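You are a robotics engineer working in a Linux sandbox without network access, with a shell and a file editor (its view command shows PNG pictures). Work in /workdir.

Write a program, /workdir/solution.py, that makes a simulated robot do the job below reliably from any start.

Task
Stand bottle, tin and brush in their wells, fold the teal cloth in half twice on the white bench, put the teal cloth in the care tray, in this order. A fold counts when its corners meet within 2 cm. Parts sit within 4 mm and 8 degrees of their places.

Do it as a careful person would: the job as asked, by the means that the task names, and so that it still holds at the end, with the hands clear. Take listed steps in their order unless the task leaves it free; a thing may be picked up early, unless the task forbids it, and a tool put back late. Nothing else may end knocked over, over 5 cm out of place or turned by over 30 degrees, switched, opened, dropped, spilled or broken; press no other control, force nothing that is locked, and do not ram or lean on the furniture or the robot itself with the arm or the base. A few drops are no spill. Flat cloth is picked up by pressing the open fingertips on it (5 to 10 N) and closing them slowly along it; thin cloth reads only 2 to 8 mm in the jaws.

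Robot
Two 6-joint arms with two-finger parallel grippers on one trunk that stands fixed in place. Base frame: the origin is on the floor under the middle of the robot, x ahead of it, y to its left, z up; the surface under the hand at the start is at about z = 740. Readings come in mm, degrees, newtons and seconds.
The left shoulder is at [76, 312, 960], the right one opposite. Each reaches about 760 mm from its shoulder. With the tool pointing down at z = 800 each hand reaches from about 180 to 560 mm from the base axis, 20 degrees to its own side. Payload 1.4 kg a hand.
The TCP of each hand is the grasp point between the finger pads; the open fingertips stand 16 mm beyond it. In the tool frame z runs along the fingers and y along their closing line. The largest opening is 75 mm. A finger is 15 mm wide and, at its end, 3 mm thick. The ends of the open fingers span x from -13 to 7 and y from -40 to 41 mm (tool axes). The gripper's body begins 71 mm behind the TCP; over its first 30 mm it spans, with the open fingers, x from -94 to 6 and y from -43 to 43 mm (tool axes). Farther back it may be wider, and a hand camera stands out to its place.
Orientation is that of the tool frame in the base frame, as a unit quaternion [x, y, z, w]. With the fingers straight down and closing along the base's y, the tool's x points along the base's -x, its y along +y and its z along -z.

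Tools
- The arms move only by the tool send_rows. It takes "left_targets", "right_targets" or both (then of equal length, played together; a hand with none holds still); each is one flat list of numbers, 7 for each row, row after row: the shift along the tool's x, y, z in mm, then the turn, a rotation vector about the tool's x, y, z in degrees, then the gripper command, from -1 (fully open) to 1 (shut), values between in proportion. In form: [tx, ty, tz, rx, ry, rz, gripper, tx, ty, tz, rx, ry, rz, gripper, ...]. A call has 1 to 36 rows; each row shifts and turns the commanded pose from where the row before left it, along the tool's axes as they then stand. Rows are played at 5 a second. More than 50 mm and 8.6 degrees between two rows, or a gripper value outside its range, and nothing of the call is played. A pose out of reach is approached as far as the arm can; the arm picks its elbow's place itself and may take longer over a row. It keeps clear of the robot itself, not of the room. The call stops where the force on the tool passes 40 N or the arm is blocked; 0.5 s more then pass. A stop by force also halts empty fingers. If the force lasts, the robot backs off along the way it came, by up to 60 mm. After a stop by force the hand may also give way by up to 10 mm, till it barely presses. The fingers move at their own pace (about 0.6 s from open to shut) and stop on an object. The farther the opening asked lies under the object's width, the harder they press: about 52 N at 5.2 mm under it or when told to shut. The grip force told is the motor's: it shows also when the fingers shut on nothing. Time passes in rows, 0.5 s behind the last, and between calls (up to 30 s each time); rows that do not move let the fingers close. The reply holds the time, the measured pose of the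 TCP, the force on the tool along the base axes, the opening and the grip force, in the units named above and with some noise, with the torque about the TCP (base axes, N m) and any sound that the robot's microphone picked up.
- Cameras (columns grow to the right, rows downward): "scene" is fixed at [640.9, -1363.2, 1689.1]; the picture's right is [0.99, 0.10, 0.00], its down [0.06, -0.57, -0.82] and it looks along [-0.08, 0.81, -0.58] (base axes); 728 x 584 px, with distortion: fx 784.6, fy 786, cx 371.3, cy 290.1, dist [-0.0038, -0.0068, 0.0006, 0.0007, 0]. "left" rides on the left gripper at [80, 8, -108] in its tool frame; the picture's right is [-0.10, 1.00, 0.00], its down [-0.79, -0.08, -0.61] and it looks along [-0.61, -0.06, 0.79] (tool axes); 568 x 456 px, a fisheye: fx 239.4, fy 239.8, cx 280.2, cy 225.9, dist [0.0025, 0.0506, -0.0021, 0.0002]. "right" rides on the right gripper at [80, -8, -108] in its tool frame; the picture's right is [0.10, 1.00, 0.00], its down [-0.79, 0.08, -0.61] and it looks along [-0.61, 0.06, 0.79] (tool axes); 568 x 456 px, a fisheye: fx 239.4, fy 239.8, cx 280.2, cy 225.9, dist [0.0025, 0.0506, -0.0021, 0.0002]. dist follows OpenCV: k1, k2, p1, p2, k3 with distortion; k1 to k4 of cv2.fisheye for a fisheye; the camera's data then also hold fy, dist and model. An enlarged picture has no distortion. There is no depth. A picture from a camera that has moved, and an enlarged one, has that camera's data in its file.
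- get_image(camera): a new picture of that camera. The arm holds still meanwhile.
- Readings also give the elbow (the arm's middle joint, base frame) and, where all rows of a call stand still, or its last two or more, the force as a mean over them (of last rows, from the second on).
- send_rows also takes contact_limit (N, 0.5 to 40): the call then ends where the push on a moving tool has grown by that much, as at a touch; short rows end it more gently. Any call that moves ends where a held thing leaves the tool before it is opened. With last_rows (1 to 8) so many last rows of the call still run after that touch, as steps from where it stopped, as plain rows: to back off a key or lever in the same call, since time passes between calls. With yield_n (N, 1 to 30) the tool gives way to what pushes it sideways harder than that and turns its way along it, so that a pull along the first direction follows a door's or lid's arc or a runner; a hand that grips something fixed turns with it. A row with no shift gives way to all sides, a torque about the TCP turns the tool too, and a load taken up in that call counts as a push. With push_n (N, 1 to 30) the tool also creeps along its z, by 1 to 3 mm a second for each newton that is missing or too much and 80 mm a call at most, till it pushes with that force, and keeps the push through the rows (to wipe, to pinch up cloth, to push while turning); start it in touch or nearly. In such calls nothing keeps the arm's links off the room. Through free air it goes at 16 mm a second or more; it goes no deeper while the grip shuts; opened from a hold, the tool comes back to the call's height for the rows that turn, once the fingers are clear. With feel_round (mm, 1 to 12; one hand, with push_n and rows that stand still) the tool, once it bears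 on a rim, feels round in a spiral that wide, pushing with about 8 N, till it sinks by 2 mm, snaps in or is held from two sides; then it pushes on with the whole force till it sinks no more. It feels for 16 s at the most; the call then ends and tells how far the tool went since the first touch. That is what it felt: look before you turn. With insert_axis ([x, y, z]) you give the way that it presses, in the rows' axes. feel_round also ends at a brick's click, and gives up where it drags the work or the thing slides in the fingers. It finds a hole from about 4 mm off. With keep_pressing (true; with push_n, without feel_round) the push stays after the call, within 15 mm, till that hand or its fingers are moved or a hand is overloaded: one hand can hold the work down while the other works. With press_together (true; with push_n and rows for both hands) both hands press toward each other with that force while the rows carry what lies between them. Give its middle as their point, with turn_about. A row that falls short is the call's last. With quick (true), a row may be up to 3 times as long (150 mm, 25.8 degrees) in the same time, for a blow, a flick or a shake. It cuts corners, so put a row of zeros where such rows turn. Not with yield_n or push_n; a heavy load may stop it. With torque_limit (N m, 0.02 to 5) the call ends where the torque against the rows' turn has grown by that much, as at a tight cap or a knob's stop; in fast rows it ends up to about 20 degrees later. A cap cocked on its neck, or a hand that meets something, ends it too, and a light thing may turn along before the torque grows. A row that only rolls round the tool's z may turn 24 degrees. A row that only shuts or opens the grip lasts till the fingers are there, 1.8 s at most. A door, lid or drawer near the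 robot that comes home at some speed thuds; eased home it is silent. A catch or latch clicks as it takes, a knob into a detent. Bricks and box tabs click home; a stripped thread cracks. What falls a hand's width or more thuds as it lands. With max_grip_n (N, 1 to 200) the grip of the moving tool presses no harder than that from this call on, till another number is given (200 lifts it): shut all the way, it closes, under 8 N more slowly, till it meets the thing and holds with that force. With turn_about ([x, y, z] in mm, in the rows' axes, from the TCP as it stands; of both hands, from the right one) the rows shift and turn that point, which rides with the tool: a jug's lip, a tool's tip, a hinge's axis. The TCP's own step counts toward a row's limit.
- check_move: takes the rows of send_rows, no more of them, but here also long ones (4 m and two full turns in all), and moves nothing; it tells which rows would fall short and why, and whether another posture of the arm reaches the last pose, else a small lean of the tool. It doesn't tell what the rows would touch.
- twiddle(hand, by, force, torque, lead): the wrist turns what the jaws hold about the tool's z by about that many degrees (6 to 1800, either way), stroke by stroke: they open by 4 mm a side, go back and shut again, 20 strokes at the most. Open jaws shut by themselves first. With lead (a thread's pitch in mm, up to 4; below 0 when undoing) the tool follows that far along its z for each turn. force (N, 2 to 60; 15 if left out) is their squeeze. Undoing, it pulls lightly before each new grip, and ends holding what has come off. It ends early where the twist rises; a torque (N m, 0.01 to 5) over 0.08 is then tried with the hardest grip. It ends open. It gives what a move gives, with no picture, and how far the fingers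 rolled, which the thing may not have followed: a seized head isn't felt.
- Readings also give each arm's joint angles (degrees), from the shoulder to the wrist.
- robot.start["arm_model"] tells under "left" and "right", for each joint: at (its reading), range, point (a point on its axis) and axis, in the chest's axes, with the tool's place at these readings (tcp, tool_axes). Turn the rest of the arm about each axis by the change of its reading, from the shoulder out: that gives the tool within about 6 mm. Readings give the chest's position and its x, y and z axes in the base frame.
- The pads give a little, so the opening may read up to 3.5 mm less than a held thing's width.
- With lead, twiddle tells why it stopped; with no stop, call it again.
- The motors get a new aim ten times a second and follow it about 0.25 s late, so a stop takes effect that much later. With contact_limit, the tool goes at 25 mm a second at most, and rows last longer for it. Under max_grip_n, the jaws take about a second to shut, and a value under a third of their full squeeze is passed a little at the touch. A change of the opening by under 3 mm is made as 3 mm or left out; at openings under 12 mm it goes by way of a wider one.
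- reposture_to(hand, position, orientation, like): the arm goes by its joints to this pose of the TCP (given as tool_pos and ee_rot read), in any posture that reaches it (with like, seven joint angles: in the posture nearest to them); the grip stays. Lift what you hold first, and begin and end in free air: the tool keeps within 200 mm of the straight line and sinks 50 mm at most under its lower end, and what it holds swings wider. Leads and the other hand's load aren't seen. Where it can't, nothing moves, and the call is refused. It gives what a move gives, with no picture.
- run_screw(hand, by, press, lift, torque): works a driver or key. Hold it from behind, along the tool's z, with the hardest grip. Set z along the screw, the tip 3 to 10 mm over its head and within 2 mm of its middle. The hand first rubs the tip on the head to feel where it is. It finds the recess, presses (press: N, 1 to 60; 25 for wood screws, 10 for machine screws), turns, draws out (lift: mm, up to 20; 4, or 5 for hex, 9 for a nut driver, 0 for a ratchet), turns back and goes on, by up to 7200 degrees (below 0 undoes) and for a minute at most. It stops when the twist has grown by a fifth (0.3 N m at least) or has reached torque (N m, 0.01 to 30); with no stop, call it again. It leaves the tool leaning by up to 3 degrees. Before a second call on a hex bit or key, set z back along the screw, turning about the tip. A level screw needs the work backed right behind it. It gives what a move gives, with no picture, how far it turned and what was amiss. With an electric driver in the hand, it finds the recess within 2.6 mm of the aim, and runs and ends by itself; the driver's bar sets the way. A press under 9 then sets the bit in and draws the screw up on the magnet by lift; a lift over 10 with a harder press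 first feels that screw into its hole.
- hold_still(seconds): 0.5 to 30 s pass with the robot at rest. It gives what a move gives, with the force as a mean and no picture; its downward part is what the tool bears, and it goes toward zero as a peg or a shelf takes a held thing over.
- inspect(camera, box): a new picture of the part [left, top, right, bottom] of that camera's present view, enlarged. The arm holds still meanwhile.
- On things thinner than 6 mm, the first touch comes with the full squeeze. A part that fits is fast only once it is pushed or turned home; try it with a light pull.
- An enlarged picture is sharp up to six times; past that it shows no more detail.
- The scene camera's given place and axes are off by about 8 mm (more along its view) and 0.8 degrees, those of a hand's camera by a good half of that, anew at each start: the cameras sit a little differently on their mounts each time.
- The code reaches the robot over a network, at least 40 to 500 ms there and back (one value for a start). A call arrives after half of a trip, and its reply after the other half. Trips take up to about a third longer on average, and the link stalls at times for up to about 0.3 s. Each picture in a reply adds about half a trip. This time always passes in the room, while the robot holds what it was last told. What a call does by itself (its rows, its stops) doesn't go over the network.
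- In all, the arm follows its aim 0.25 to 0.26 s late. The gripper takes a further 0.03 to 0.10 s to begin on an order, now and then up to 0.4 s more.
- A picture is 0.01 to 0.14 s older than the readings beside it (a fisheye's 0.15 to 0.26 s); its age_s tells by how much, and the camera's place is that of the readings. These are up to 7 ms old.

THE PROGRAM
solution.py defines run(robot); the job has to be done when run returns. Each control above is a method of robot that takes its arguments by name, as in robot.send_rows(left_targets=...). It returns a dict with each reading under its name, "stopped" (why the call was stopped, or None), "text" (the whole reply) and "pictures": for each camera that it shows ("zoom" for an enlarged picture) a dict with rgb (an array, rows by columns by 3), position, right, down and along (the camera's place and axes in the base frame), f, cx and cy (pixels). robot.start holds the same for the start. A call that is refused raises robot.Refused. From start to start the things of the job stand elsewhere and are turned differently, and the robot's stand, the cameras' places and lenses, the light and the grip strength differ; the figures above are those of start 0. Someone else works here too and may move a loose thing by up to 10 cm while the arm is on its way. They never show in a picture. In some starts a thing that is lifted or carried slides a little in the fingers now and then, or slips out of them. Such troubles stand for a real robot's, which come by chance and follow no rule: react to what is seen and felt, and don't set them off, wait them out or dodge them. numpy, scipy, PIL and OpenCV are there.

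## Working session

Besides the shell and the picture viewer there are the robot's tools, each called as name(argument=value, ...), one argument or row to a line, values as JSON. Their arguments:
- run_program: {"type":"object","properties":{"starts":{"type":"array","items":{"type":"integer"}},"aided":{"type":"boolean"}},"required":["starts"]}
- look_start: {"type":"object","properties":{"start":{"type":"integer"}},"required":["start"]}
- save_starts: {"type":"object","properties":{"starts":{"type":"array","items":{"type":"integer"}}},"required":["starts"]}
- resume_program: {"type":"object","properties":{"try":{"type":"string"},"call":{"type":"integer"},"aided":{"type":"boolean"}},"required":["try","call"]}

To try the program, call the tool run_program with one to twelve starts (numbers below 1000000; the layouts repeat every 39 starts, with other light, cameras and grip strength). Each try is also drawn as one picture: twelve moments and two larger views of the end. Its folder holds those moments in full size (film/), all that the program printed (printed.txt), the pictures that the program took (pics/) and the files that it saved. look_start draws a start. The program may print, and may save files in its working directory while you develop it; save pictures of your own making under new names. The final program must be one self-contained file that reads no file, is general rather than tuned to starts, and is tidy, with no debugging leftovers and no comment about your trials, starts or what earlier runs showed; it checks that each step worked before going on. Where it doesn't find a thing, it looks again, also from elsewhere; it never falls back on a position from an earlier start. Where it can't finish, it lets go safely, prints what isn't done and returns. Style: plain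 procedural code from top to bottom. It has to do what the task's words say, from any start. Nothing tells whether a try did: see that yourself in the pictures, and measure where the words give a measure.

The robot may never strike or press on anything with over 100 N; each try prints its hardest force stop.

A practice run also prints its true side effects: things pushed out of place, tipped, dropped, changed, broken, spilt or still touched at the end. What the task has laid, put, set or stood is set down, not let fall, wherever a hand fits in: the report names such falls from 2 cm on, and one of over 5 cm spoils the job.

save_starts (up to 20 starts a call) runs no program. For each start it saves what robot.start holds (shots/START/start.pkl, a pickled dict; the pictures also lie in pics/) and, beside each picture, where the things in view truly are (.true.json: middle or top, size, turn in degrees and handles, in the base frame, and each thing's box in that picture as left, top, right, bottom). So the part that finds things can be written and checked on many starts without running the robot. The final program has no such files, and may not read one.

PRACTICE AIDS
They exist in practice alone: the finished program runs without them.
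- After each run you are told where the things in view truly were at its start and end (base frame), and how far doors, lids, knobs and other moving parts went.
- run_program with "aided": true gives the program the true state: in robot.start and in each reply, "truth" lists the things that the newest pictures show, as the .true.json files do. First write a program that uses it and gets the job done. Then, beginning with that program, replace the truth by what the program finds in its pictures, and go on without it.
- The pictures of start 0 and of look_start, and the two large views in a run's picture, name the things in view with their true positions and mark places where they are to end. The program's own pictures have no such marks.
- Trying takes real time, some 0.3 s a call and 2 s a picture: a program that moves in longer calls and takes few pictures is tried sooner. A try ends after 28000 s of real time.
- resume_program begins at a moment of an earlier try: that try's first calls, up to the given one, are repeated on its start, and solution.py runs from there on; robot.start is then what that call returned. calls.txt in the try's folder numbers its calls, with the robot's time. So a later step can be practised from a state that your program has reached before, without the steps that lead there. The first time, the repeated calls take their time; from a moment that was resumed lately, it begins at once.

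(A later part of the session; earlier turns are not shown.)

```bash
cd /workdir && cat src/f_cloth.py
```

```text
# ---------------------------------------------------------------- measuring the cloth

def outline_in(cam):
    """The points of the cloth's outline that lie against bare bench, and their inward normals."""
    rim, ok = cloth_rim(cam)
    if len(rim) and 'hand' not in cam:
        for name, pose in S['things'].items():
            ok &= sample(cv2.dilate(covers(cam, name, pose), np.ones((15, 15))), project(cam, rim)) == 0
    return rim[ok], np.cross(UP, rim_tangents(rim))[ok]


def edge_line(outline, guess, inward, half, depth=40.0):
    """The straight edge across from guess, as a point on it and its inward normal; None where it doesn't show."""
    points, normals = outline
    side = np.cross(inward, UP)
    a, d = (points - guess) @ side, (points - guess) @ inward
    near = (np.abs(a) < half) & (np.abs(d) < depth) & (normals @ inward > 0.85)
    if near.sum() < max(4, half / 5):
        return None
    fit = least_squares(lambda x: np.r_[x[0] + x[1] * a[near] - d[near], 8 * x[1]], [np.median(d[near]), 0.0], loss=robust(near.sum())).x
    return at(guess + fit[0] * inward, CLOTH_LEVEL), unit(inward - fit[1] * side)


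def crossing(a, b):
    return at(np.linalg.solve([a[1][:2], b[1][:2]], [a[0] @ a[1], b[0] @ b[1]]), CLOTH_LEVEL)


def corner_near(outline, guess, one, other, half):
    """The corner near guess between the edges that have these inward normals, or None."""
    corner = None
    for half, depth in ((half, 40.0), (11.0, 10.0)):
        lines = [edge_line(outline, guess + b * (half + 1), a, half, depth) for a, b in ((one, other), (other, one))]
        if None in lines:
            break
        corner = guess = crossing(*lines)
    return corner


def spot_cloth(robot, rank):
    """Takes the hands out of the way and looks at the cloth. Gives the enlarged picture, or None."""
    park(robot, SIDES, around(S['corners'].mean(0), 200), rank)
    rim = cloth_rim(picture(robot, 'scene'))[0]
    return zoom_on(robot, 'scene', rim, 25.0) if len(rim) > 100 else None


def measure_cloth(robot):
    """Finds the corners (near left, near right, far right, far left) of the cloth as it lies. Gives whether it did."""
    for rank in range(3):
        cam = spot_cloth(robot, rank)
        if cam is None:
            continue
        rim, outline = cloth_rim(cam)[0], outline_in(cam)
        yaw = wrap(cv2.minAreaRect(rim[:, :2].astype(np.float32))[2], 90)
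        lines, unseen = [], 0
        for inward in (along(yaw + a) for a in (0, 90, 180, 270)):
            side = np.cross(inward, UP)
            guess = inward * np.percentile(rim @ inward, 3) + side * (np.min(rim @ side) + np.ptp(rim @ side) / 2)
            lines.append(edge_line(outline, guess, inward, np.ptp(rim @ side) / 2 - 15, 25.0))
            if lines[-1] is None:
                lines[-1], unseen = (guess, inward), unseen + 1
        rough = [crossing(lines[k - 1], lines[k]) for k in range(4)]
        fine = [corner_near(outline, rough[k], lines[k - 1][1], lines[k][1], 25.0) for k in range(4)]
        S['corners'] = np.array([a if b is None else b for a, b in zip(rough, fine)])
        log_cloth('measured', unseen, cam)  #DEV
        if unseen <= 1 or np.ptp(rim, axis=0).max() < 280:
            return True
    return False


def cloth_axes():
    """The directions of the cloth's sides: away from the robot, and to the left."""
    c = S['corners']
    yaw = heading(c[2] + c[3] - c[0] - c[1] + np.cross(c[0] + c[3] - c[1] - c[2], UP))
    return along(yaw), along(yaw + 90)


def count_folds(robot):
    """How often the cloth on the bench is folded in half, by its size; None where that fits none of its shapes."""
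    if measure_cloth(robot):
        for folds, shape in enumerate(([1, 1], [1, 0.5], [0.5, 0.5])):
            excess = side_lengths(S['corners']) - CLOTH_SIDE * np.tile(shape, 2)
            if excess.min() > -30 and np.sort(excess)[2] < 30 and excess.max() < 60:
                return folds
    return None


def bench_edge():
    """How far ahead the bench begins, by the scene camera's last view."""
    cam, nearest = S['scene_view'], min(S['tray'][0] - TRAY_HALF[0], S['corners'][:, 0].min())
    steps = np.arange(nearest - 130, nearest + 12, 2.0)
    grid = np.stack(np.meshgrid(steps, S['tray'][1] + np.arange(-200, 560, 20.0), [BENCH]), -1)[:, :, 0]
    rise = np.median(gaussian_filter1d(sample(colours(cam).mean(2), project(cam, grid)), 1.5, axis=1, order=1), axis=0)
    return steps[np.argmax(rise)] if rise.max() > 0.025 else nearest


# ---------------------------------------------------------------- handling the cloth

def squeeze(side):
    return S['last'][side + '_grasp_force']


def plies(side):
    """About how many layers of cloth the jaws hold."""
    return width(side) / (1.5 - 0.009 * squeeze(side))


def fingertips(side):
    p, R = where(side)
    return p + 16 * R[:, 2]


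def tips_at(point, yaw, pitch=0.0, tilt=0.0):
    """The hand's pose with the lowest corners of its fingers at point."""
    R = tool(yaw, pitch, tilt)
    return point - R @ [np.clip(2.0 * pitch, -7.0, 6.5) - 1.0, 0.0, 16.0], R


def pitch_for(side, point, yaw, tilt=0.0, wish=0.0):
    """The pitch nearest to wish with which the fingertips reach a point, else the one that comes nearest to it."""
    best = -np.inf, 0
    for pitch in sorted(range(-20, 47, 2), key=lambda a: abs(a - wish)):
        pose = tips_at(point, yaw, pitch, tilt)
        room = room_at(side, pose)
        best = max(best, (min(room, joints_for(side, *reading_for(side, pose))[0][2] - 43) if room > 0 else room - 50, pitch))
        if best[0] >= 3:
            break
    return best[1]


def reach_to(side, point, yaw, tilt=0.0, wish=0.0):
    return tips_at(point, yaw, pitch_for(side, point, yaw, tilt, wish), tilt)


def angles_of(R):
    """Yaw, tilt and pitch of a hand with these axes."""
    yaw = wrap(heading(R[:, 1]) - 90)
    return yaw, np.degrees(np.arcsin(R[2, 1])), np.degrees(np.arcsin(R[:, 2] @ along(yaw)))


def carry(robot, tracks, step=16.0, opening=None):
    """Takes the fingertips through their points, each with a yaw and perhaps a tilt and a pitch, which gives way to what their reach asks."""
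    rows = {}
    for s in tracks:
        p, R = true_pose(s, S['aim'][s])
        yaw, tilt, pitch = angles_of(R)
        rows[s] = [np.r_[p - tips_at(np.zeros(3), yaw, pitch, tilt)[0], yaw, tilt, pitch]]
    for there in zip(*tracks.values()):
        there = {s: np.r_[(*point, 0.0, 0.0)][:6] for s, point in zip(tracks, there)}
        n = int(max(max(norm((there[s] - rows[s][-1])[:3]) / step, norm((there[s] - rows[s][-1])[3:5]) / 4) for s in tracks)) + 1
        for s in tracks:
            rows[s] += list(np.linspace(rows[s][-1], there[s], n + 1)[1:])
    goals = {}
    for s in tracks:
        need = np.array([rows[s][0][5]] + [pitch_for(s, row[:3], *row[3:]) for row in rows[s][1:]])
        ease = 3.0 * np.abs(np.subtract.outer(*[np.arange(len(need))] * 2))
        pitches = np.maximum(need - ease, 0).max(1) + np.minimum(need + ease, 0).min(1)
        goals[s] = [tips_at(row[:3], row[3], pitch, row[4]) for row, pitch in zip(rows[s][1:], pitches[1:])]
    move(robot, goals, step=45.0, turn=8.0, opening=opening)
    return {s: poses[-1] for s, poses in goals.items()}


def press(robot, poses, opening, push):
    """Brings the fingertips down on the cloth."""
    set_grip(robot, poses, opening)
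    above = {s: raised(pose, 4) for s, pose in poses.items()}
    move(robot, above, step=15)
    settle(robot, above, 0.7, 3)
    wait(robot, poses, 7, push_n=push)


def lift_off(robot, sides, by):
    """Raises hands that have pressed on something."""
    low = {s: reading(s)[0][2] for s in sides}
    for rise in (24, 12, 12, 12, 12):
        down = {s: rise * UP for s in sides if reading(s)[0][2] < low[s] + 6}
        if down:
            nudge(robot, down, step=8)
    take_up(sides)
    return carry(robot, {s: [(at(fingertips(s), BENCH + by), *angles_of(where(s)[1]))] for s in sides})


def pinch(robot, edges, opening, push, tilt, lead):
    """Presses the fingertips down astride the cloth's edge and closes them along it, the inner one staying where it pins the layers.

    Edges gives for each hand a point of the edge, its inward normal and the hand's yaw."""
    poses = {s: reach_to(s, p + inward * (opening / 2 - 4), yaw, tilt * np.sign(along(yaw + 90) @ inward)) for s, (p, inward, yaw) in edges.items()}
    press(robot, poses, opening, push)
    log('pressed', [(np.round(where(s)[0] - poses[s][0], 1), np.round(vec_of(poses[s][1].T @ where(s)[1]), 1)) for s in edges])  #DEV
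    steps = [*np.linspace(opening, 12, int((opening - 12) / 3.3) + 1)[1:], 0.0]
    play(robot, {s: [(S['aim'][s][0] + inward * ((opening - max(w, 3)) / 2 + lead * k / len(steps)), S['aim'][s][1], grip_for(w))
                     for k, w in enumerate(steps, 1)] for s, (_, inward, _) in edges.items()}, push_n=push)
    for _ in range(2):
        if any(width(s) > 10.5 for s in edges):
            set_grip(robot, edges, 0, 1, push_n=push)
    log('PINCH', [(width(s), squeeze(s), round(plies(s), 1)) for s in edges], [round((fingertips(s) - e[0]) @ e[1], 1) for s, e in edges.items()])  #DEV


def hover(robot, edges, opening):
    """Takes the hands to a little over the edges that they are to pinch. Gives the outline as each sees it, or None where the cloth has moved."""
    set_grip(robot, edges, 75)
    go_to(robot, {s: reach_to(s, p + inward * (opening / 2 - 4) + 45 * UP, yaw) for s, (p, inward, yaw) in edges.items()})
    wait(robot, edges)
    outlines, measured = {s: outline_in(picture(robot, s)) for s in edges}, S['corners'][:, :2].astype(np.float32)
    for s, (points, _) in outlines.items():
        off = [abs(cv2.pointPolygonTest(measured, tuple(p[:2]), True)) for p in points[norm(points - edges[s][0]) < 160]]
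        log('hover', s, len(off), np.percentile(off, [50, 80]) if off else None)  #DEV
        if len(off) < 10 or np.percentile(off, 80) > 20:
            return None
    return outlines


def take_edges(robot, edges, opening, push, lead, least):
    """Pinches the edges, again where a hand has no more than least layers or has jammed. Gives whether all hands hold the cloth."""
    sides = list(edges)
    for tilt in DEV.get('tilts', (1.5, 2.3, 0.7)):
        pinch(robot, edges, opening, push, tilt, lead)
        edges = {s: edge for s, edge in edges.items() if not least < plies(s) < 8}
        if not edges:
            return True
        set_grip(robot, edges, 30, push_n=2)
        lift_off(robot, edges, 45)
        set_grip(robot, edges, 75)
        for s, (p, inward, yaw) in edges.items():
            line = edge_line(outline_in(picture(robot, s)), p, inward, 20.0)
            log('again', line and (line[0] - p) @ inward)  #DEV
            edges[s] = p + inward * min((line[0] - p) @ inward if line else 0, 0), inward, yaw
    set_grip(robot, sides, 75)
    lift_off(robot, sides, 60)
    return False


def slide(robot, shift):
    """Presses on the cloth's leading part and slides it over the bench."""
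    middle = S['corners'].mean(0)
    options = [(s, middle + unit(shift) * lead + [-back, 0, 0]) for lead in (125, 90, 50, 0) for back in (0, 25, 50) for s in SIDES]
    side, point = min(options, key=lambda o: max(10, *(abs(pitch_for(o[0], o[1] + d, 0)) for d in (0, shift))))
    pitch = max(pitch_for(side, point + d, 0) for d in (0, shift))
    pose = tips_at(point, 0, pitch)
    go_to(robot, {side: reach_to(side, point + 45 * UP, 0)})
    press(robot, {side: pose}, 50, 5)
    goal = where(side)[0] + shift
    for _ in range(3):
        if (goal - where(side)[0]) @ unit(shift) > 10:
            nudge(robot, {side: at(goal - where(side)[0], 0)}, step=12, push_n=5)
    lift_off(robot, [side], 60)


def lay_ready(robot):
    """Slides the open cloth clear of the tray and the bench's edge, to where both hands reach it. Gives whether it still lies open."""
    for _ in range(3):
        c, edge = S['corners'], bench_edge()
        S['work'] = np.array([max(470, edge + 178), max(130, S['tray'][1] + TRAY_HALF[1] + 232), BENCH])
        shift = np.array([max(max(255, edge + 25) - c[:2, 0].min(), 0), S['work'][1] - c[:, 1].mean(), 0])
        log('work', edge, S['work'], 'shift', shift)  #DEV
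        if shift[0] < 10 and abs(shift[1]) < 25:
            break
        slide(robot, shift + 3 * unit(shift))
        if count_folds(robot) != 0:
            return False
    return True


def first_fold(robot):
    """Lays the near corners on the far ones with both hands."""
    opening, inset = 40.0, 10.0
    if not lay_ready(robot):
        return
    ahead, left = cloth_axes()

    def edges_at(corners):
        return {s: (corner - SIGN[s] * inset * left, ahead, heading(ahead) - 90 * SIGN[s]) for s, corner in zip(SIDES, corners)}
    outlines = hover(robot, edges_at(S['corners']), opening)
    corners = [corner_near(outlines[s], corner, ahead, -SIGN[s] * left, 22.0) for s, corner in zip(SIDES, S['corners'])] if outlines else [None]
    if any(corner is None for corner in corners):
        return
    log('corners', np.array(corners) - S['corners'][:2])  #DEV
    if not take_edges(robot, edges_at(corners), opening, 9, 1.5, 1.5):
        return
    half = norm(fingertips('left') - fingertips('right')) / 2 - 1
    lift_off(robot, SIDES, 30)
    start = (fingertips('left') + fingertips('right')) / 2
    end = S['work'] + [-250, 0, 120]
    end[0] = min(end[0], start[0] - 10) if start[0] > 235 else end[0]
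    carry(robot, {s: [(p + [0, SIGN[s] * half, 0], -90 * SIGN[s]) for p in (at((start + end) / 2, BENCH + 80), end)] for s in SIDES})
    dev_grips(robot, SIDES)  #DEV
    far = {s: at(end + [255, SIGN[s] * CLOTH_SIDE / 2, 0], CLOTH_LEVEL) for s in SIDES}
    outline = outline_in(zoom_on(robot, 'scene', np.array(list(far.values())), 100.0))
    seen = {s: corner_near(outline, far[s], along(180), along(-90 * SIGN[s]), 35.0) for s in SIDES}
    log_cloth('dragged', seen)  #DEV
    shifts = [seen[s] - far[s] for s in SIDES if seen[s] is not None] or [np.zeros(3)]
    far = {s: far[s] + shifts[0] if seen[s] is None else seen[s] for s in SIDES}

    def way(points, tail=31.0):
        left = unit(far['left'] - far['right'])
        ahead, middle = np.cross(left, UP), at(far['left'] + far['right'], 2 * BENCH) / 2
        middle = middle + DEV.get('bias', 0) * left  #DEV
        return {s: [(middle + (a - tail) * ahead + SIGN[s] * half * left + h * UP, heading(ahead) - 90 * SIGN[s]) for a, h in points] for s in SIDES}
    carry(robot, way([(-155, 130), (-92, 94), (-38, 46)]))
    for s in SIDES:
        seen = corner_near(outline_in(picture(robot, s)), far[s], along(180), along(-90 * SIGN[s]), 18.0)
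        log('far corner', s, None if seen is None else seen - far[s])  #DEV
        far[s] = seen if seen is not None and norm(seen - far[s]) < 25 else far[s]
    log_cloth('near the end', far)  #DEV
    settle(robot, carry(robot, way([(-8, 15), (0, 7)])), 1.5, 2)
    log('release', [fingertips(s) for s in SIDES], [width(s) for s in SIDES])  #DEV
    set_grip(robot, SIDES, 24)
    carry(robot, way([(2, 9), (2, 55)], 0.0), 6.0)
    dev_grips(robot, SIDES)  #DEV


def second_fold(robot):
    """Lays the right end of the folded cloth on its left end."""
    side, across, opening = 'left', 82.0, 46.0
    ahead, left = cloth_axes()
    yaw, c = heading(ahead), S['corners']
    point = c[2] - across * ahead
    outlines = hover(robot, {side: (point, left, yaw)}, opening)
    line = outlines and edge_line(outlines[side], point, left, 20.0)
    if not line:
        return
    log('edge', line[0] - point)  #DEV
    if not take_edges(robot, {side: (line[0], left, yaw)}, opening, 10, 10.0, 3.7):
        return
    lift_off(robot, [side], 25)
    drag = max(c[3][1] - max(185, S['tray'][1] + TRAY_HALF[1] + 390), 10)
    end = at(c[3] - across * ahead - drag * left, BENCH)
    carry(robot, {side: [(end - 290 * left + 45 * UP, yaw), (end - 260 * left + 70 * UP, yaw)]})
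    dev_grips(robot, [side])  #DEV
    carry(robot, {side: [(end - (155 + opening - 10) * left + 80 * UP, yaw)]})
    cam = picture(robot, side)
    corner = corner_near(outline_in(cam), end + across * ahead, -ahead, -left, 30.0)
    line = edge_line(outline_in(cam), end, -left, 70.0)
    log_cloth('dragged2', corner, line, end + across * ahead)  #DEV
    if corner is not None and line is not None:
        corner = on_level(cam, project(cam, corner), BENCH + 9)
        left = -line[1]
        ahead = np.cross(left, UP)
        end, yaw = at(corner - across * ahead, BENCH), heading(ahead)
    settle(robot, carry(robot, {side: [(end + (a - opening + 10) * left + h * UP, yaw) for a, h in ((-85, 65), (-29, 40), (-4, 19), (0, 11))]}), 1.5, 2)
    log('release', fingertips(side), width(side))  #DEV
    snap(robot, end - 86 * left, 130)  #DEV
    set_grip(robot, [side], 24)
    carry(robot, {side: [(end + 8 * left + 12 * UP, yaw), (end + 8 * left + 60 * UP, yaw)]}, 6.0)
    dev_top(robot, side, end - 60 * left, yaw)  #DEV


def stow_way(start):
    """The fingertips' points and tilts from start over the tray's wall and along the middle of the cloth's place."""
    wall = TRAY_HALF[1]
    aside, run = (start - in_tray(S['tray'], [-34, wall, 0])) @ rotv([0, 0, S['tray'][2]])[:, :2]
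    way = [(0.9, wall + run - 15, 20, 55), (0.4, wall + run - 65, 40, 45), (0, wall + 0.3 * run, 50, 45), (0, wall + 10, 59, 45),
           (0, 40, 59, 45), (0, -20, 54, 45), (0, -64, 44, 45), (0, -64, 17, 45)]
    return [(in_tray(S['tray'], [-34 + share * aside, across, height]), tilt) for share, across, height, tilt in way]


def scoop(robot, side, point, yaw, inward, opening=30.0):
    """Slides the lower finger of the tilted hand under a crease and shuts the jaws on all its layers."""
    R = tool(yaw, 0, 62)
    pose = at(point, BENCH) - 14 * inward - R @ [-1.0, -opening / 2 - 3.5, 16.0], R
    set_grip(robot, [side], opening)
    move(robot, {side: [raised(pose, 40), raised(pose, 6)]})
    settle(robot, {side: raised(pose, 4)}, 0.7, 3)
    nudge(robot, {side: -9 * UP}, step=3)
    nudge(robot, {side: 36 * inward}, step=4)
    p, R = S['aim'][side]
    play(robot, {side: [(p - R[:, 1] * (opening - max(w, 6)) / 2, R, grip_for(w)) for w in (25, 20, 15, 11, 0, 0)]})
    take_up([side])
    log('PINCH', [(width(side), squeeze(side), round(plies(side), 1))], [round((fingertips(side) - point) @ inward, 1)])  #DEV


def stow_cloth(robot):
    """Draws the folded cloth by its last crease over the tray's wall into the tray."""
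    side = 'right'
    if not find_tray(robot):
        return
    ahead, left = cloth_axes()
    yaw, turn, c = heading(ahead), S['tray'][2], S['corners']
    point = (c[1] + c[2]) / 2

    def merit(skew):
        gap, room = way_gap(side, [tips_at(p, turn - skew, 0, tilt) for p, tilt in [(point + 14 * UP, 62)] + stow_way(point + 20 * left)], 8)
        return min(gap - 14, room - 12, 0) - 0.01 * skew
    skew = max(range(0, 36, 5), key=merit)
    log('STOW pitch', skew, merit(skew), point)  #DEV
    outlines = hover(robot, {side: (point, left, yaw)}, 30.0)
    line = outlines and edge_line(outlines[side], point, left, 20.0)
    if not line:
        return
    log('edge', line[0] - point)  #DEV
    scoop(robot, side, line[0], yaw - skew, left)
    if plies(side) > 2.5:
        carry(robot, {side: [(p, turn - skew, tilt) for p, tilt in stow_way(fingertips(side))]}, 14.0)
    snap(robot, at(S['tray'], BENCH), 160)  #DEV
    set_grip(robot, [side], 24)
    out = fingertips(side) - 22 * along(turn + 90) + 16 * UP
    carry(robot, {side: [(out, turn - skew, 40), (at(out, BENCH + 90) - 10 * along(turn + 90), turn - skew, 20)]})
    S['corners'] = S['corners'] + in_tray(S['tray'], [-34, 0, 0]) - at(c.mean(0), BENCH)


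def lies_in_tray(robot):
    """Whether the folded cloth lies inside the walls of its place in the tray."""
    for rank in range(2):
        cam = spot_cloth(robot, rank)
        if cam is not None:
            rim = (on_level(cam, project(cam, cloth_rim(cam)[0]), BENCH + 12) - in_tray(S['tray'], [-34, 0, 0])) @ rotv([0, 0, S['tray'][2]])
            log_cloth('end', cam)  #DEV
            log('INTRAY', rim.min(0)[:2], rim.max(0)[:2], round(wrap(cv2.minAreaRect(rim[:, :2].astype(np.float32))[2], 90)))  #DEV
            if np.abs(rim[:, :2]).max() < 116 and np.ptp(rim[:, :2], axis=0).min() > 140:
                return True
    return False


def fold_and_stow(robot):
    """Folds the cloth twice and lays it in the tray, measuring it after each step. Gives how many of these steps are done."""
    steps, attempts, done = (first_fold, second_fold, stow_cloth), [0, 0, 0], 0
    folds = count_folds(robot)
    while folds is not None and attempts[folds] < 3:
        done = folds
        steps[folds](robot)
        attempts[folds] += 1
        if folds == 2 and lies_in_tray(robot):
            return 3
        folds = count_folds(robot)
    return done
```

```bash
cd /workdir && cat src/a_kin.py src/b_move.py src/g_run.py
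```

```text
"""Stows bottle, tin and brush in their wells, folds the cloth twice and lays it in the tray.

Lengths are in mm and angles in degrees. A pose is a pair (place, axes). Poses are planned where they
truly are; a model of each arm's errors, fitted from its camera's pictures, turns them into readings.
"""
import cv2
import numpy as np
from scipy.ndimage import gaussian_filter1d
from scipy.optimize import least_squares
from scipy.spatial import cKDTree
from scipy.spatial.transform import Rotation as Rot

SIDES = ('left', 'right')
SIGN = {'left': 1.0, 'right': -1.0}
UP = np.array([0.0, 0.0, 1.0])
BENCH = 740.0
S = {}


# ---------------------------------------------------------------- geometry and arms

def rotv(v):
    return cv2.Rodrigues(np.radians(np.asarray(v, float)))[0]


def vec_of(R):
    return Rot.from_matrix(R).as_rotvec(degrees=True)


def norm(v):
    return np.linalg.norm(v, axis=-1)


def unit(v):
    return np.asarray(v, float) / np.maximum(norm(v), 1e-9)[..., None]


def wrap(a, period=360.0):
    return (a + period / 2) % period - period / 2


def heading(v):
    return np.degrees(np.arctan2(v[1], v[0]))


def along(a):
    return np.array([np.cos(np.radians(a)), np.sin(np.radians(a)), 0.0])


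def at(p, z):
    return np.array([p[0], p[1], z], float)


def tool(yaw, pitch=0.0, roll=0.0):
    """Axes of a hand that points down with its back toward yaw, its tips swung that way by pitch and leftward by roll."""
    return rotv([0, 0, yaw]) @ rotv([roll, 0, 0]) @ rotv([0, -pitch, 0]) @ np.diag([-1.0, 1.0, -1.0])


def arm_base(side):
    return np.array([60.0, 300.0 * SIGN[side], 960.0])


def joints_for(side, p, R):
    """Joint angles that put the TCP at p with axes R, and their least distance from a limit."""
    z = R[:, 2]
    w = p - 166.4 * z - 44.0 * R[:, 0] - arm_base(side)
    psi = heading(w)
    out, across = along(psi), along(psi + 90)
    pitch = np.arctan2(z @ out, -z[2])
    swing = np.degrees(np.arcsin(np.clip(z @ across, -1, 1)))
    r = w @ out - 74.05 * np.sin(pitch) - 20.0
    h = w[2] + 74.05 * np.cos(pitch)
    c = (r * r + h * h - 264.0 ** 2 - 252.2 ** 2) / (2 * 264.0 * 252.2)
    bend = np.arccos(np.clip(c, -1, 1))
    lean = np.degrees(np.arctan2(r, h) - np.arctan2(252.2 * np.sin(bend), 264.0 + 252.2 * np.cos(bend)))
    elbow = np.degrees(bend) + 13.77
    wrist = 180 - np.degrees(pitch) - lean - elbow
    x0 = -(out * np.cos(pitch) + UP * np.sin(pitch))
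    spin = np.degrees(np.arctan2(-x0 @ R[:, 1], x0 @ R[:, 0]))
    s = SIGN[side]
    stretch = (np.degrees(bend) - 12) / 2 - 100 * max(c - 1, 0)
    room = min(118 - lean, lean + 88, 175 - elbow, stretch, 88 - abs(wrist), 88 - abs(swing), 118 - abs(spin), 130 - abs(psi))
    return np.array([-s * psi, lean, elbow, wrist, 90 + s * swing, -s * spin]), room


def links(side, q):
    """Places of shoulder, elbow, wrist and the hand's pivot at these joint angles."""
    out = along(-SIGN[side] * q[0])
    a = np.radians([q[1], q[1] + q[2] - 13.77, q[1] + q[2] + q[3]])
    steps = np.array([264.0, 252.2, 74.05])[:, None] * (np.sin(a)[:, None] * out + np.cos(a)[:, None] * UP)
    return arm_base(side) + 20 * out + np.vstack([np.zeros(3), np.cumsum(steps, 0)])


def pose_for(side, q):
    s = SIGN[side]
    R = tool(-s * q[0], 180 - q[1] - q[2] - q[3]) @ rotv([-s * (q[4] - 90), 0, 0]) @ rotv([0, 0, -s * q[5]])
    return links(side, q)[3] + 166.4 * R[:, 2] + 44.0 * R[:, 0], R


# The errors of an arm: shift of its base (3), offsets of its joints (6), sag of its wrist (1),
# shift and turn of its camera on the mount (6). ERROR_SPREAD is what to expect of each.
ERROR_SPREAD = np.array([15, 8, 5, 1, 0.8, 0.8, 3, 2, 2.5, 0.5, 4, 4, 4, 0.4, 0.4, 0.4])


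def joint_errors(q, errors):
    d = errors[3:9].copy()
    d[3] += (0.4 + errors[9]) * np.sin(np.radians(q[1] + q[2] + q[3]))
    return d


def true_pose(side, pose, errors=None):
    """Where the hand is when it reads this pose."""
    errors = S['errors'][side] if errors is None else errors
    q = joints_for(side, *pose)[0]
    p0, R0 = pose_for(side, q)
    p1, R1 = pose_for(side, q + joint_errors(q, errors))
    return pose[0] + p1 - p0 + errors[:3], R1 @ R0.T @ pose[1]


def reading_for(side, pose):
    """What the hand reads when it is at this pose."""
    errors = S['errors'][side]
    p = pose[0] - errors[:3]
    q = joints_for(side, p, pose[1])[0]
    p0, R0 = pose_for(side, q)
    p1, R1 = pose_for(side, q - joint_errors(q, errors))
    return p + p1 - p0, R1 @ R0.T @ pose[1]


# Outermost points of fingers, gripper body and camera in the tool frame.
HULL = np.array([[x, y, z] for x, half, z in ((6, 41, 16), (-9, 41, 16), (7, 64, -52), (-62, 64, -52), (-94, 44, -62),
                                              (72, 26, -110), (95, 26, -124)) for y in (-half, half)], float)


def off_body(side, pose):
    """How far a hand that reads this pose keeps off the robot's stand and the arm's base, beyond what the robot allows."""
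    points = HULL @ pose[1].T + pose[0]
    d = points[:, ::2] - [150.0, 850.0]
    return min((norm(np.maximum(d, 0)) + np.minimum(d.max(1), 0)).min(), norm((points - arm_base(side))[:, :2]).min() - 55) - 16


def room_at(side, pose):
    """How far the joints stay from their limits, and the hand from the robot, at this pose; below zero it is out of reach."""
    told = reading_for(side, pose)
    return min(joints_for(side, pose[0] - S['errors'][side][:3], pose[1])[1] + 3, joints_for(side, *told)[1], 3 + off_body(side, told))


def leaned(side, pose, room=4.0, most=60):
    """The pose with the fingertips swung away from the arm's base by no more than its reach asks."""
    across = along(heading(pose[0] - arm_base(side)) + 90)
    for lean in range(0, most + 1, 2):
        R = rotv(-across * lean) @ pose[1]
        if room_at(side, (pose[0], R)) >= room:
            break
    return pose[0], R


# ---------------------------------------------------------------- moving

def note(reply):
    if 'left_tool_pos' in reply:
        S['last'] = reply
    return reply


def reading(side):
    r = S['last']
    return np.array(r[side + '_tool_pos'], float), Rot.from_quat(r[side + '_ee_rot']).as_matrix()


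def where(side):
    return true_pose(side, reading(side))


def width(side):
    return S['last'][side + '_gripper_width']


def force(side):
    return np.array(S['last'][side + '_contact_force'], float)


def grip_for(opening):
    return float(np.clip(1 - opening / 37.5, -1, 1))


def begin(robot):
    S.clear()
    note(robot.start)
    S['errors'] = {s: np.zeros(16) for s in SIDES}
    S['sightings'] = {s: [] for s in SIDES}
    S['tips'] = {s: [] for s in SIDES}
    S['things'], S['seated'] = {}, []
    S['aim'] = {s: reading(s) for s in SIDES}
    S['grip'] = {s: grip_for(width(s)) if S['last'][s + '_grasp_force'] < 3 else 1.0 for s in SIDES}


def play(robot, paths, **options):
    """Plays rows (reading's place, axes, grip) on one hand or both. Gives why they ended early, or None."""
    n = max(len(rows) for rows in paths.values())
    paths = {s: rows + rows[-1:] * (n - len(rows)) for s, rows in paths.items()}
    for first in range(0, n, 36):
        targets = {}
        for s, rows in paths.items():
            p, R = S['aim'][s]
            flat = []
            for p1, R1, g in rows[first:first + 36]:
                flat += [*(R.T @ (p1 - p)), *vec_of(R.T @ R1), g]
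                p, R = p1, R1
            targets[s + '_targets'] = [round(float(x), 4) for x in flat]
            S['aim'][s], S['grip'][s] = (p, R), g
        why = note(robot.send_rows(**targets, **options))['stopped']
        log_play(paths, options)  #DEV
        if not why and 'push_n' not in options and any(norm(reading(s)[0] - S['aim'][s][0]) > 30 for s in paths):
            why = 'fell short'
        if why or 'push_n' in options:
            take_up(paths)
        if why:
            return why
    return None


def take_up(sides, share=1.0):
    """Draws what the hands are believed to be told toward what they read."""
    for s in sides:
        (p, R), (p1, R1) = S['aim'][s], reading(s)
        S['aim'][s] = p + share * (p1 - p), R @ rotv(share * vec_of(R.T @ R1))


def row_count(a, b, step, turn):
    return max(norm(b[0] - a[0]) / step, norm(vec_of(a[1].T @ b[1])) / turn)


def swing(side, a, b):
    """The most that a joint of shoulder or elbow turns between two poses."""
    return np.abs(joints_for(side, *b)[0] - joints_for(side, *a)[0])[:3].max()


def straight(a, b, n):
    v = vec_of(a[1].T @ b[1])
    return [(a[0] + (b[0] - a[0]) * k / n, a[1] @ rotv(v * k / n)) for k in range(1, n + 1)]


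def by_joints(side, a, b, step, turn):
    qa, qb = joints_for(side, *a)[0], joints_for(side, *b)[0]
    fine = [pose_for(side, qa + (qb - qa) * k / 30) for k in range(31)]
    n = max(1, int(np.ceil(30 * max(row_count(u, v, step, turn) for u, v in zip(fine, fine[1:])))))
    return [pose_for(side, qa + (qb - qa) * k / n) for k in range(1, n + 1)]


def move(robot, goals, step=25.0, turn=7.0, opening=None, **options):
    """Takes the hands on straight lines through their poses, in step with each other, and evenly to an opening if one is given."""
    goals = {s: [reading_for(s, pose) for pose in (g if isinstance(g, list) else [g])] for s, g in goals.items()}
    here = {s: S['aim'][s] for s in goals}
    paths = {s: [] for s in goals}
    for k in range(max(len(g) for g in goals.values())):
        there = {s: g[min(k, len(g) - 1)] for s, g in goals.items()}
        n = max(1, int(np.ceil(max(max(row_count(here[s], there[s], step, turn), swing(s, here[s], there[s]) / 6) for s in goals))))
        for s in goals:
            paths[s] += [(*pose, S['grip'][s]) for pose in straight(here[s], there[s], n)]
        here = there
    if opening is not None:
        paths = {s: [(p, R, g + (grip_for(opening) - g) * k / len(rows)) for k, (p, R, g) in enumerate(rows, 1)] for s, rows in paths.items()}
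    return play(robot, paths, **options)


def travel(robot, goals, step=40.0, turn=8.0):
    """Takes the hands through free air by their joints, never much below the lower end of a leg."""
    paths = {}
    for s, g in goals.items():
        here, paths[s] = S['aim'][s], []
        for pose in g if isinstance(g, list) else [g]:
            there = reading_for(s, pose)
            floor = min(here[0][2], there[0][2])
            for p, R in by_joints(s, here, there, 0.9 * step, turn)[:-1]:
                for z in np.arange(floor, p[2], -5.0):
                    if joints_for(s, at(p, z), R)[1] > 0:
                        p = at(p, z)
                        break
                paths[s].append((p, R))
            paths[s].append(there)
            here = there
        rows, here = [], S['aim'][s]
        for pose in paths[s]:
            rows += straight(here, pose, max(1, int(np.ceil(row_count(here, pose, 49.0, 8.5)))))
            here = pose
        paths[s] = [(*pose, S['grip'][s]) for pose in rows]
    why = play(robot, paths)
    take_up(goals, 0.3)
    return why


def nudge(robot, shifts, step=10.0, **options):
    """Shifts the hands by so much from what they were last told."""
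    n = max(1, int(np.ceil(max(norm(d) for d in shifts.values()) / step)))
    paths = {s: [(S['aim'][s][0] + d * k / n, S['aim'][s][1], S['grip'][s]) for k in range(1, n + 1)] for s, d in shifts.items()}
    return play(robot, paths, **options)


def correct(robot, goals, gain=1.0, step=10.0):
    """Tells the hands to go as far as they truly are from their poses."""
    paths = {}
    for s, pose in goals.items():
        (p, R), (p1, R1), here = reading_for(s, pose), reading(s), S['aim'][s]
        there = here[0] + gain * (p - p1), rotv(gain * vec_of(R @ R1.T)) @ here[1]
        paths[s] = [(*x, S['grip'][s]) for x in straight(here, there, 1 + int(row_count(here, there, step, 4.0)))]
    return play(robot, paths)


def settle(robot, goals, within=0.8, tries=4):
    """Corrects the hands till they have truly got to their poses."""
    for _ in range(tries):
        off = {s: pose for s, pose in goals.items() if row_count(where(s), pose, within, within) > 1}
        if not off or correct(robot, off, 0.85):
            break


def set_grip(robot, sides, opening, rows=1, **options):
    g = grip_for(opening)
    paths = {s: [(*S['aim'][s], S['grip'][s] + (g - S['grip'][s]) * k / rows) for k in range(1, rows + 1)] for s in sides}
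    return play(robot, paths, **options)


def wait(robot, sides, rows=1, **options):
    return play(robot, {s: [(*S['aim'][s], S['grip'][s])] * rows for s in sides}, **options)


# ---------------------------------------------------------------- the job

STEPS = ['stand the bottle in its well', 'stand the tin in its well', 'stand the brush in its well',
         'fold the cloth in half', 'fold it in half again', 'put it in the tray']


def do_job(robot):
    """Does the steps in their order as far as they work, and strikes those that did from the list."""
    if not get_bearings(robot):
        return
    for name in WELLS:
        find_thing(robot, name)
    for name in WELLS:
        if not stand_in_well(robot, name):
            return
        log('DONE', name, S['last']['t'])  #DEV
        del S['to do'][0]
    log_cloth('surveyed')  #DEV
    del S['to do'][:fold_and_stow(robot)]


def let_go(robot):
    """Lowers whatever the hands still hold till it bears on something, opens them and takes them out of the way."""
    for side in SIDES:
        if squeeze(side) > 15 and width(side) > 0.5:
            take_up([side])
            nudge(robot, {side: min(BENCH + 8 - fingertips(side)[2], -1.0) * UP}, contact_limit=15)
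            set_grip(robot, [side], 75, 2)
            move(robot, {side: leaned(side, backed(where(side), 70), 0.0, 12)}, step=12)
    park(robot, SIDES)


def run(robot):
    begin(robot)
    S['to do'] = list(STEPS)
    try:
        do_job(robot)
    except robot.Refused as refusal:
        print('A call was refused:', refusal)
    let_go(robot)
    print('Not done: ' + '; '.join(S['to do']) if S['to do'] else 'The job is done.')
```

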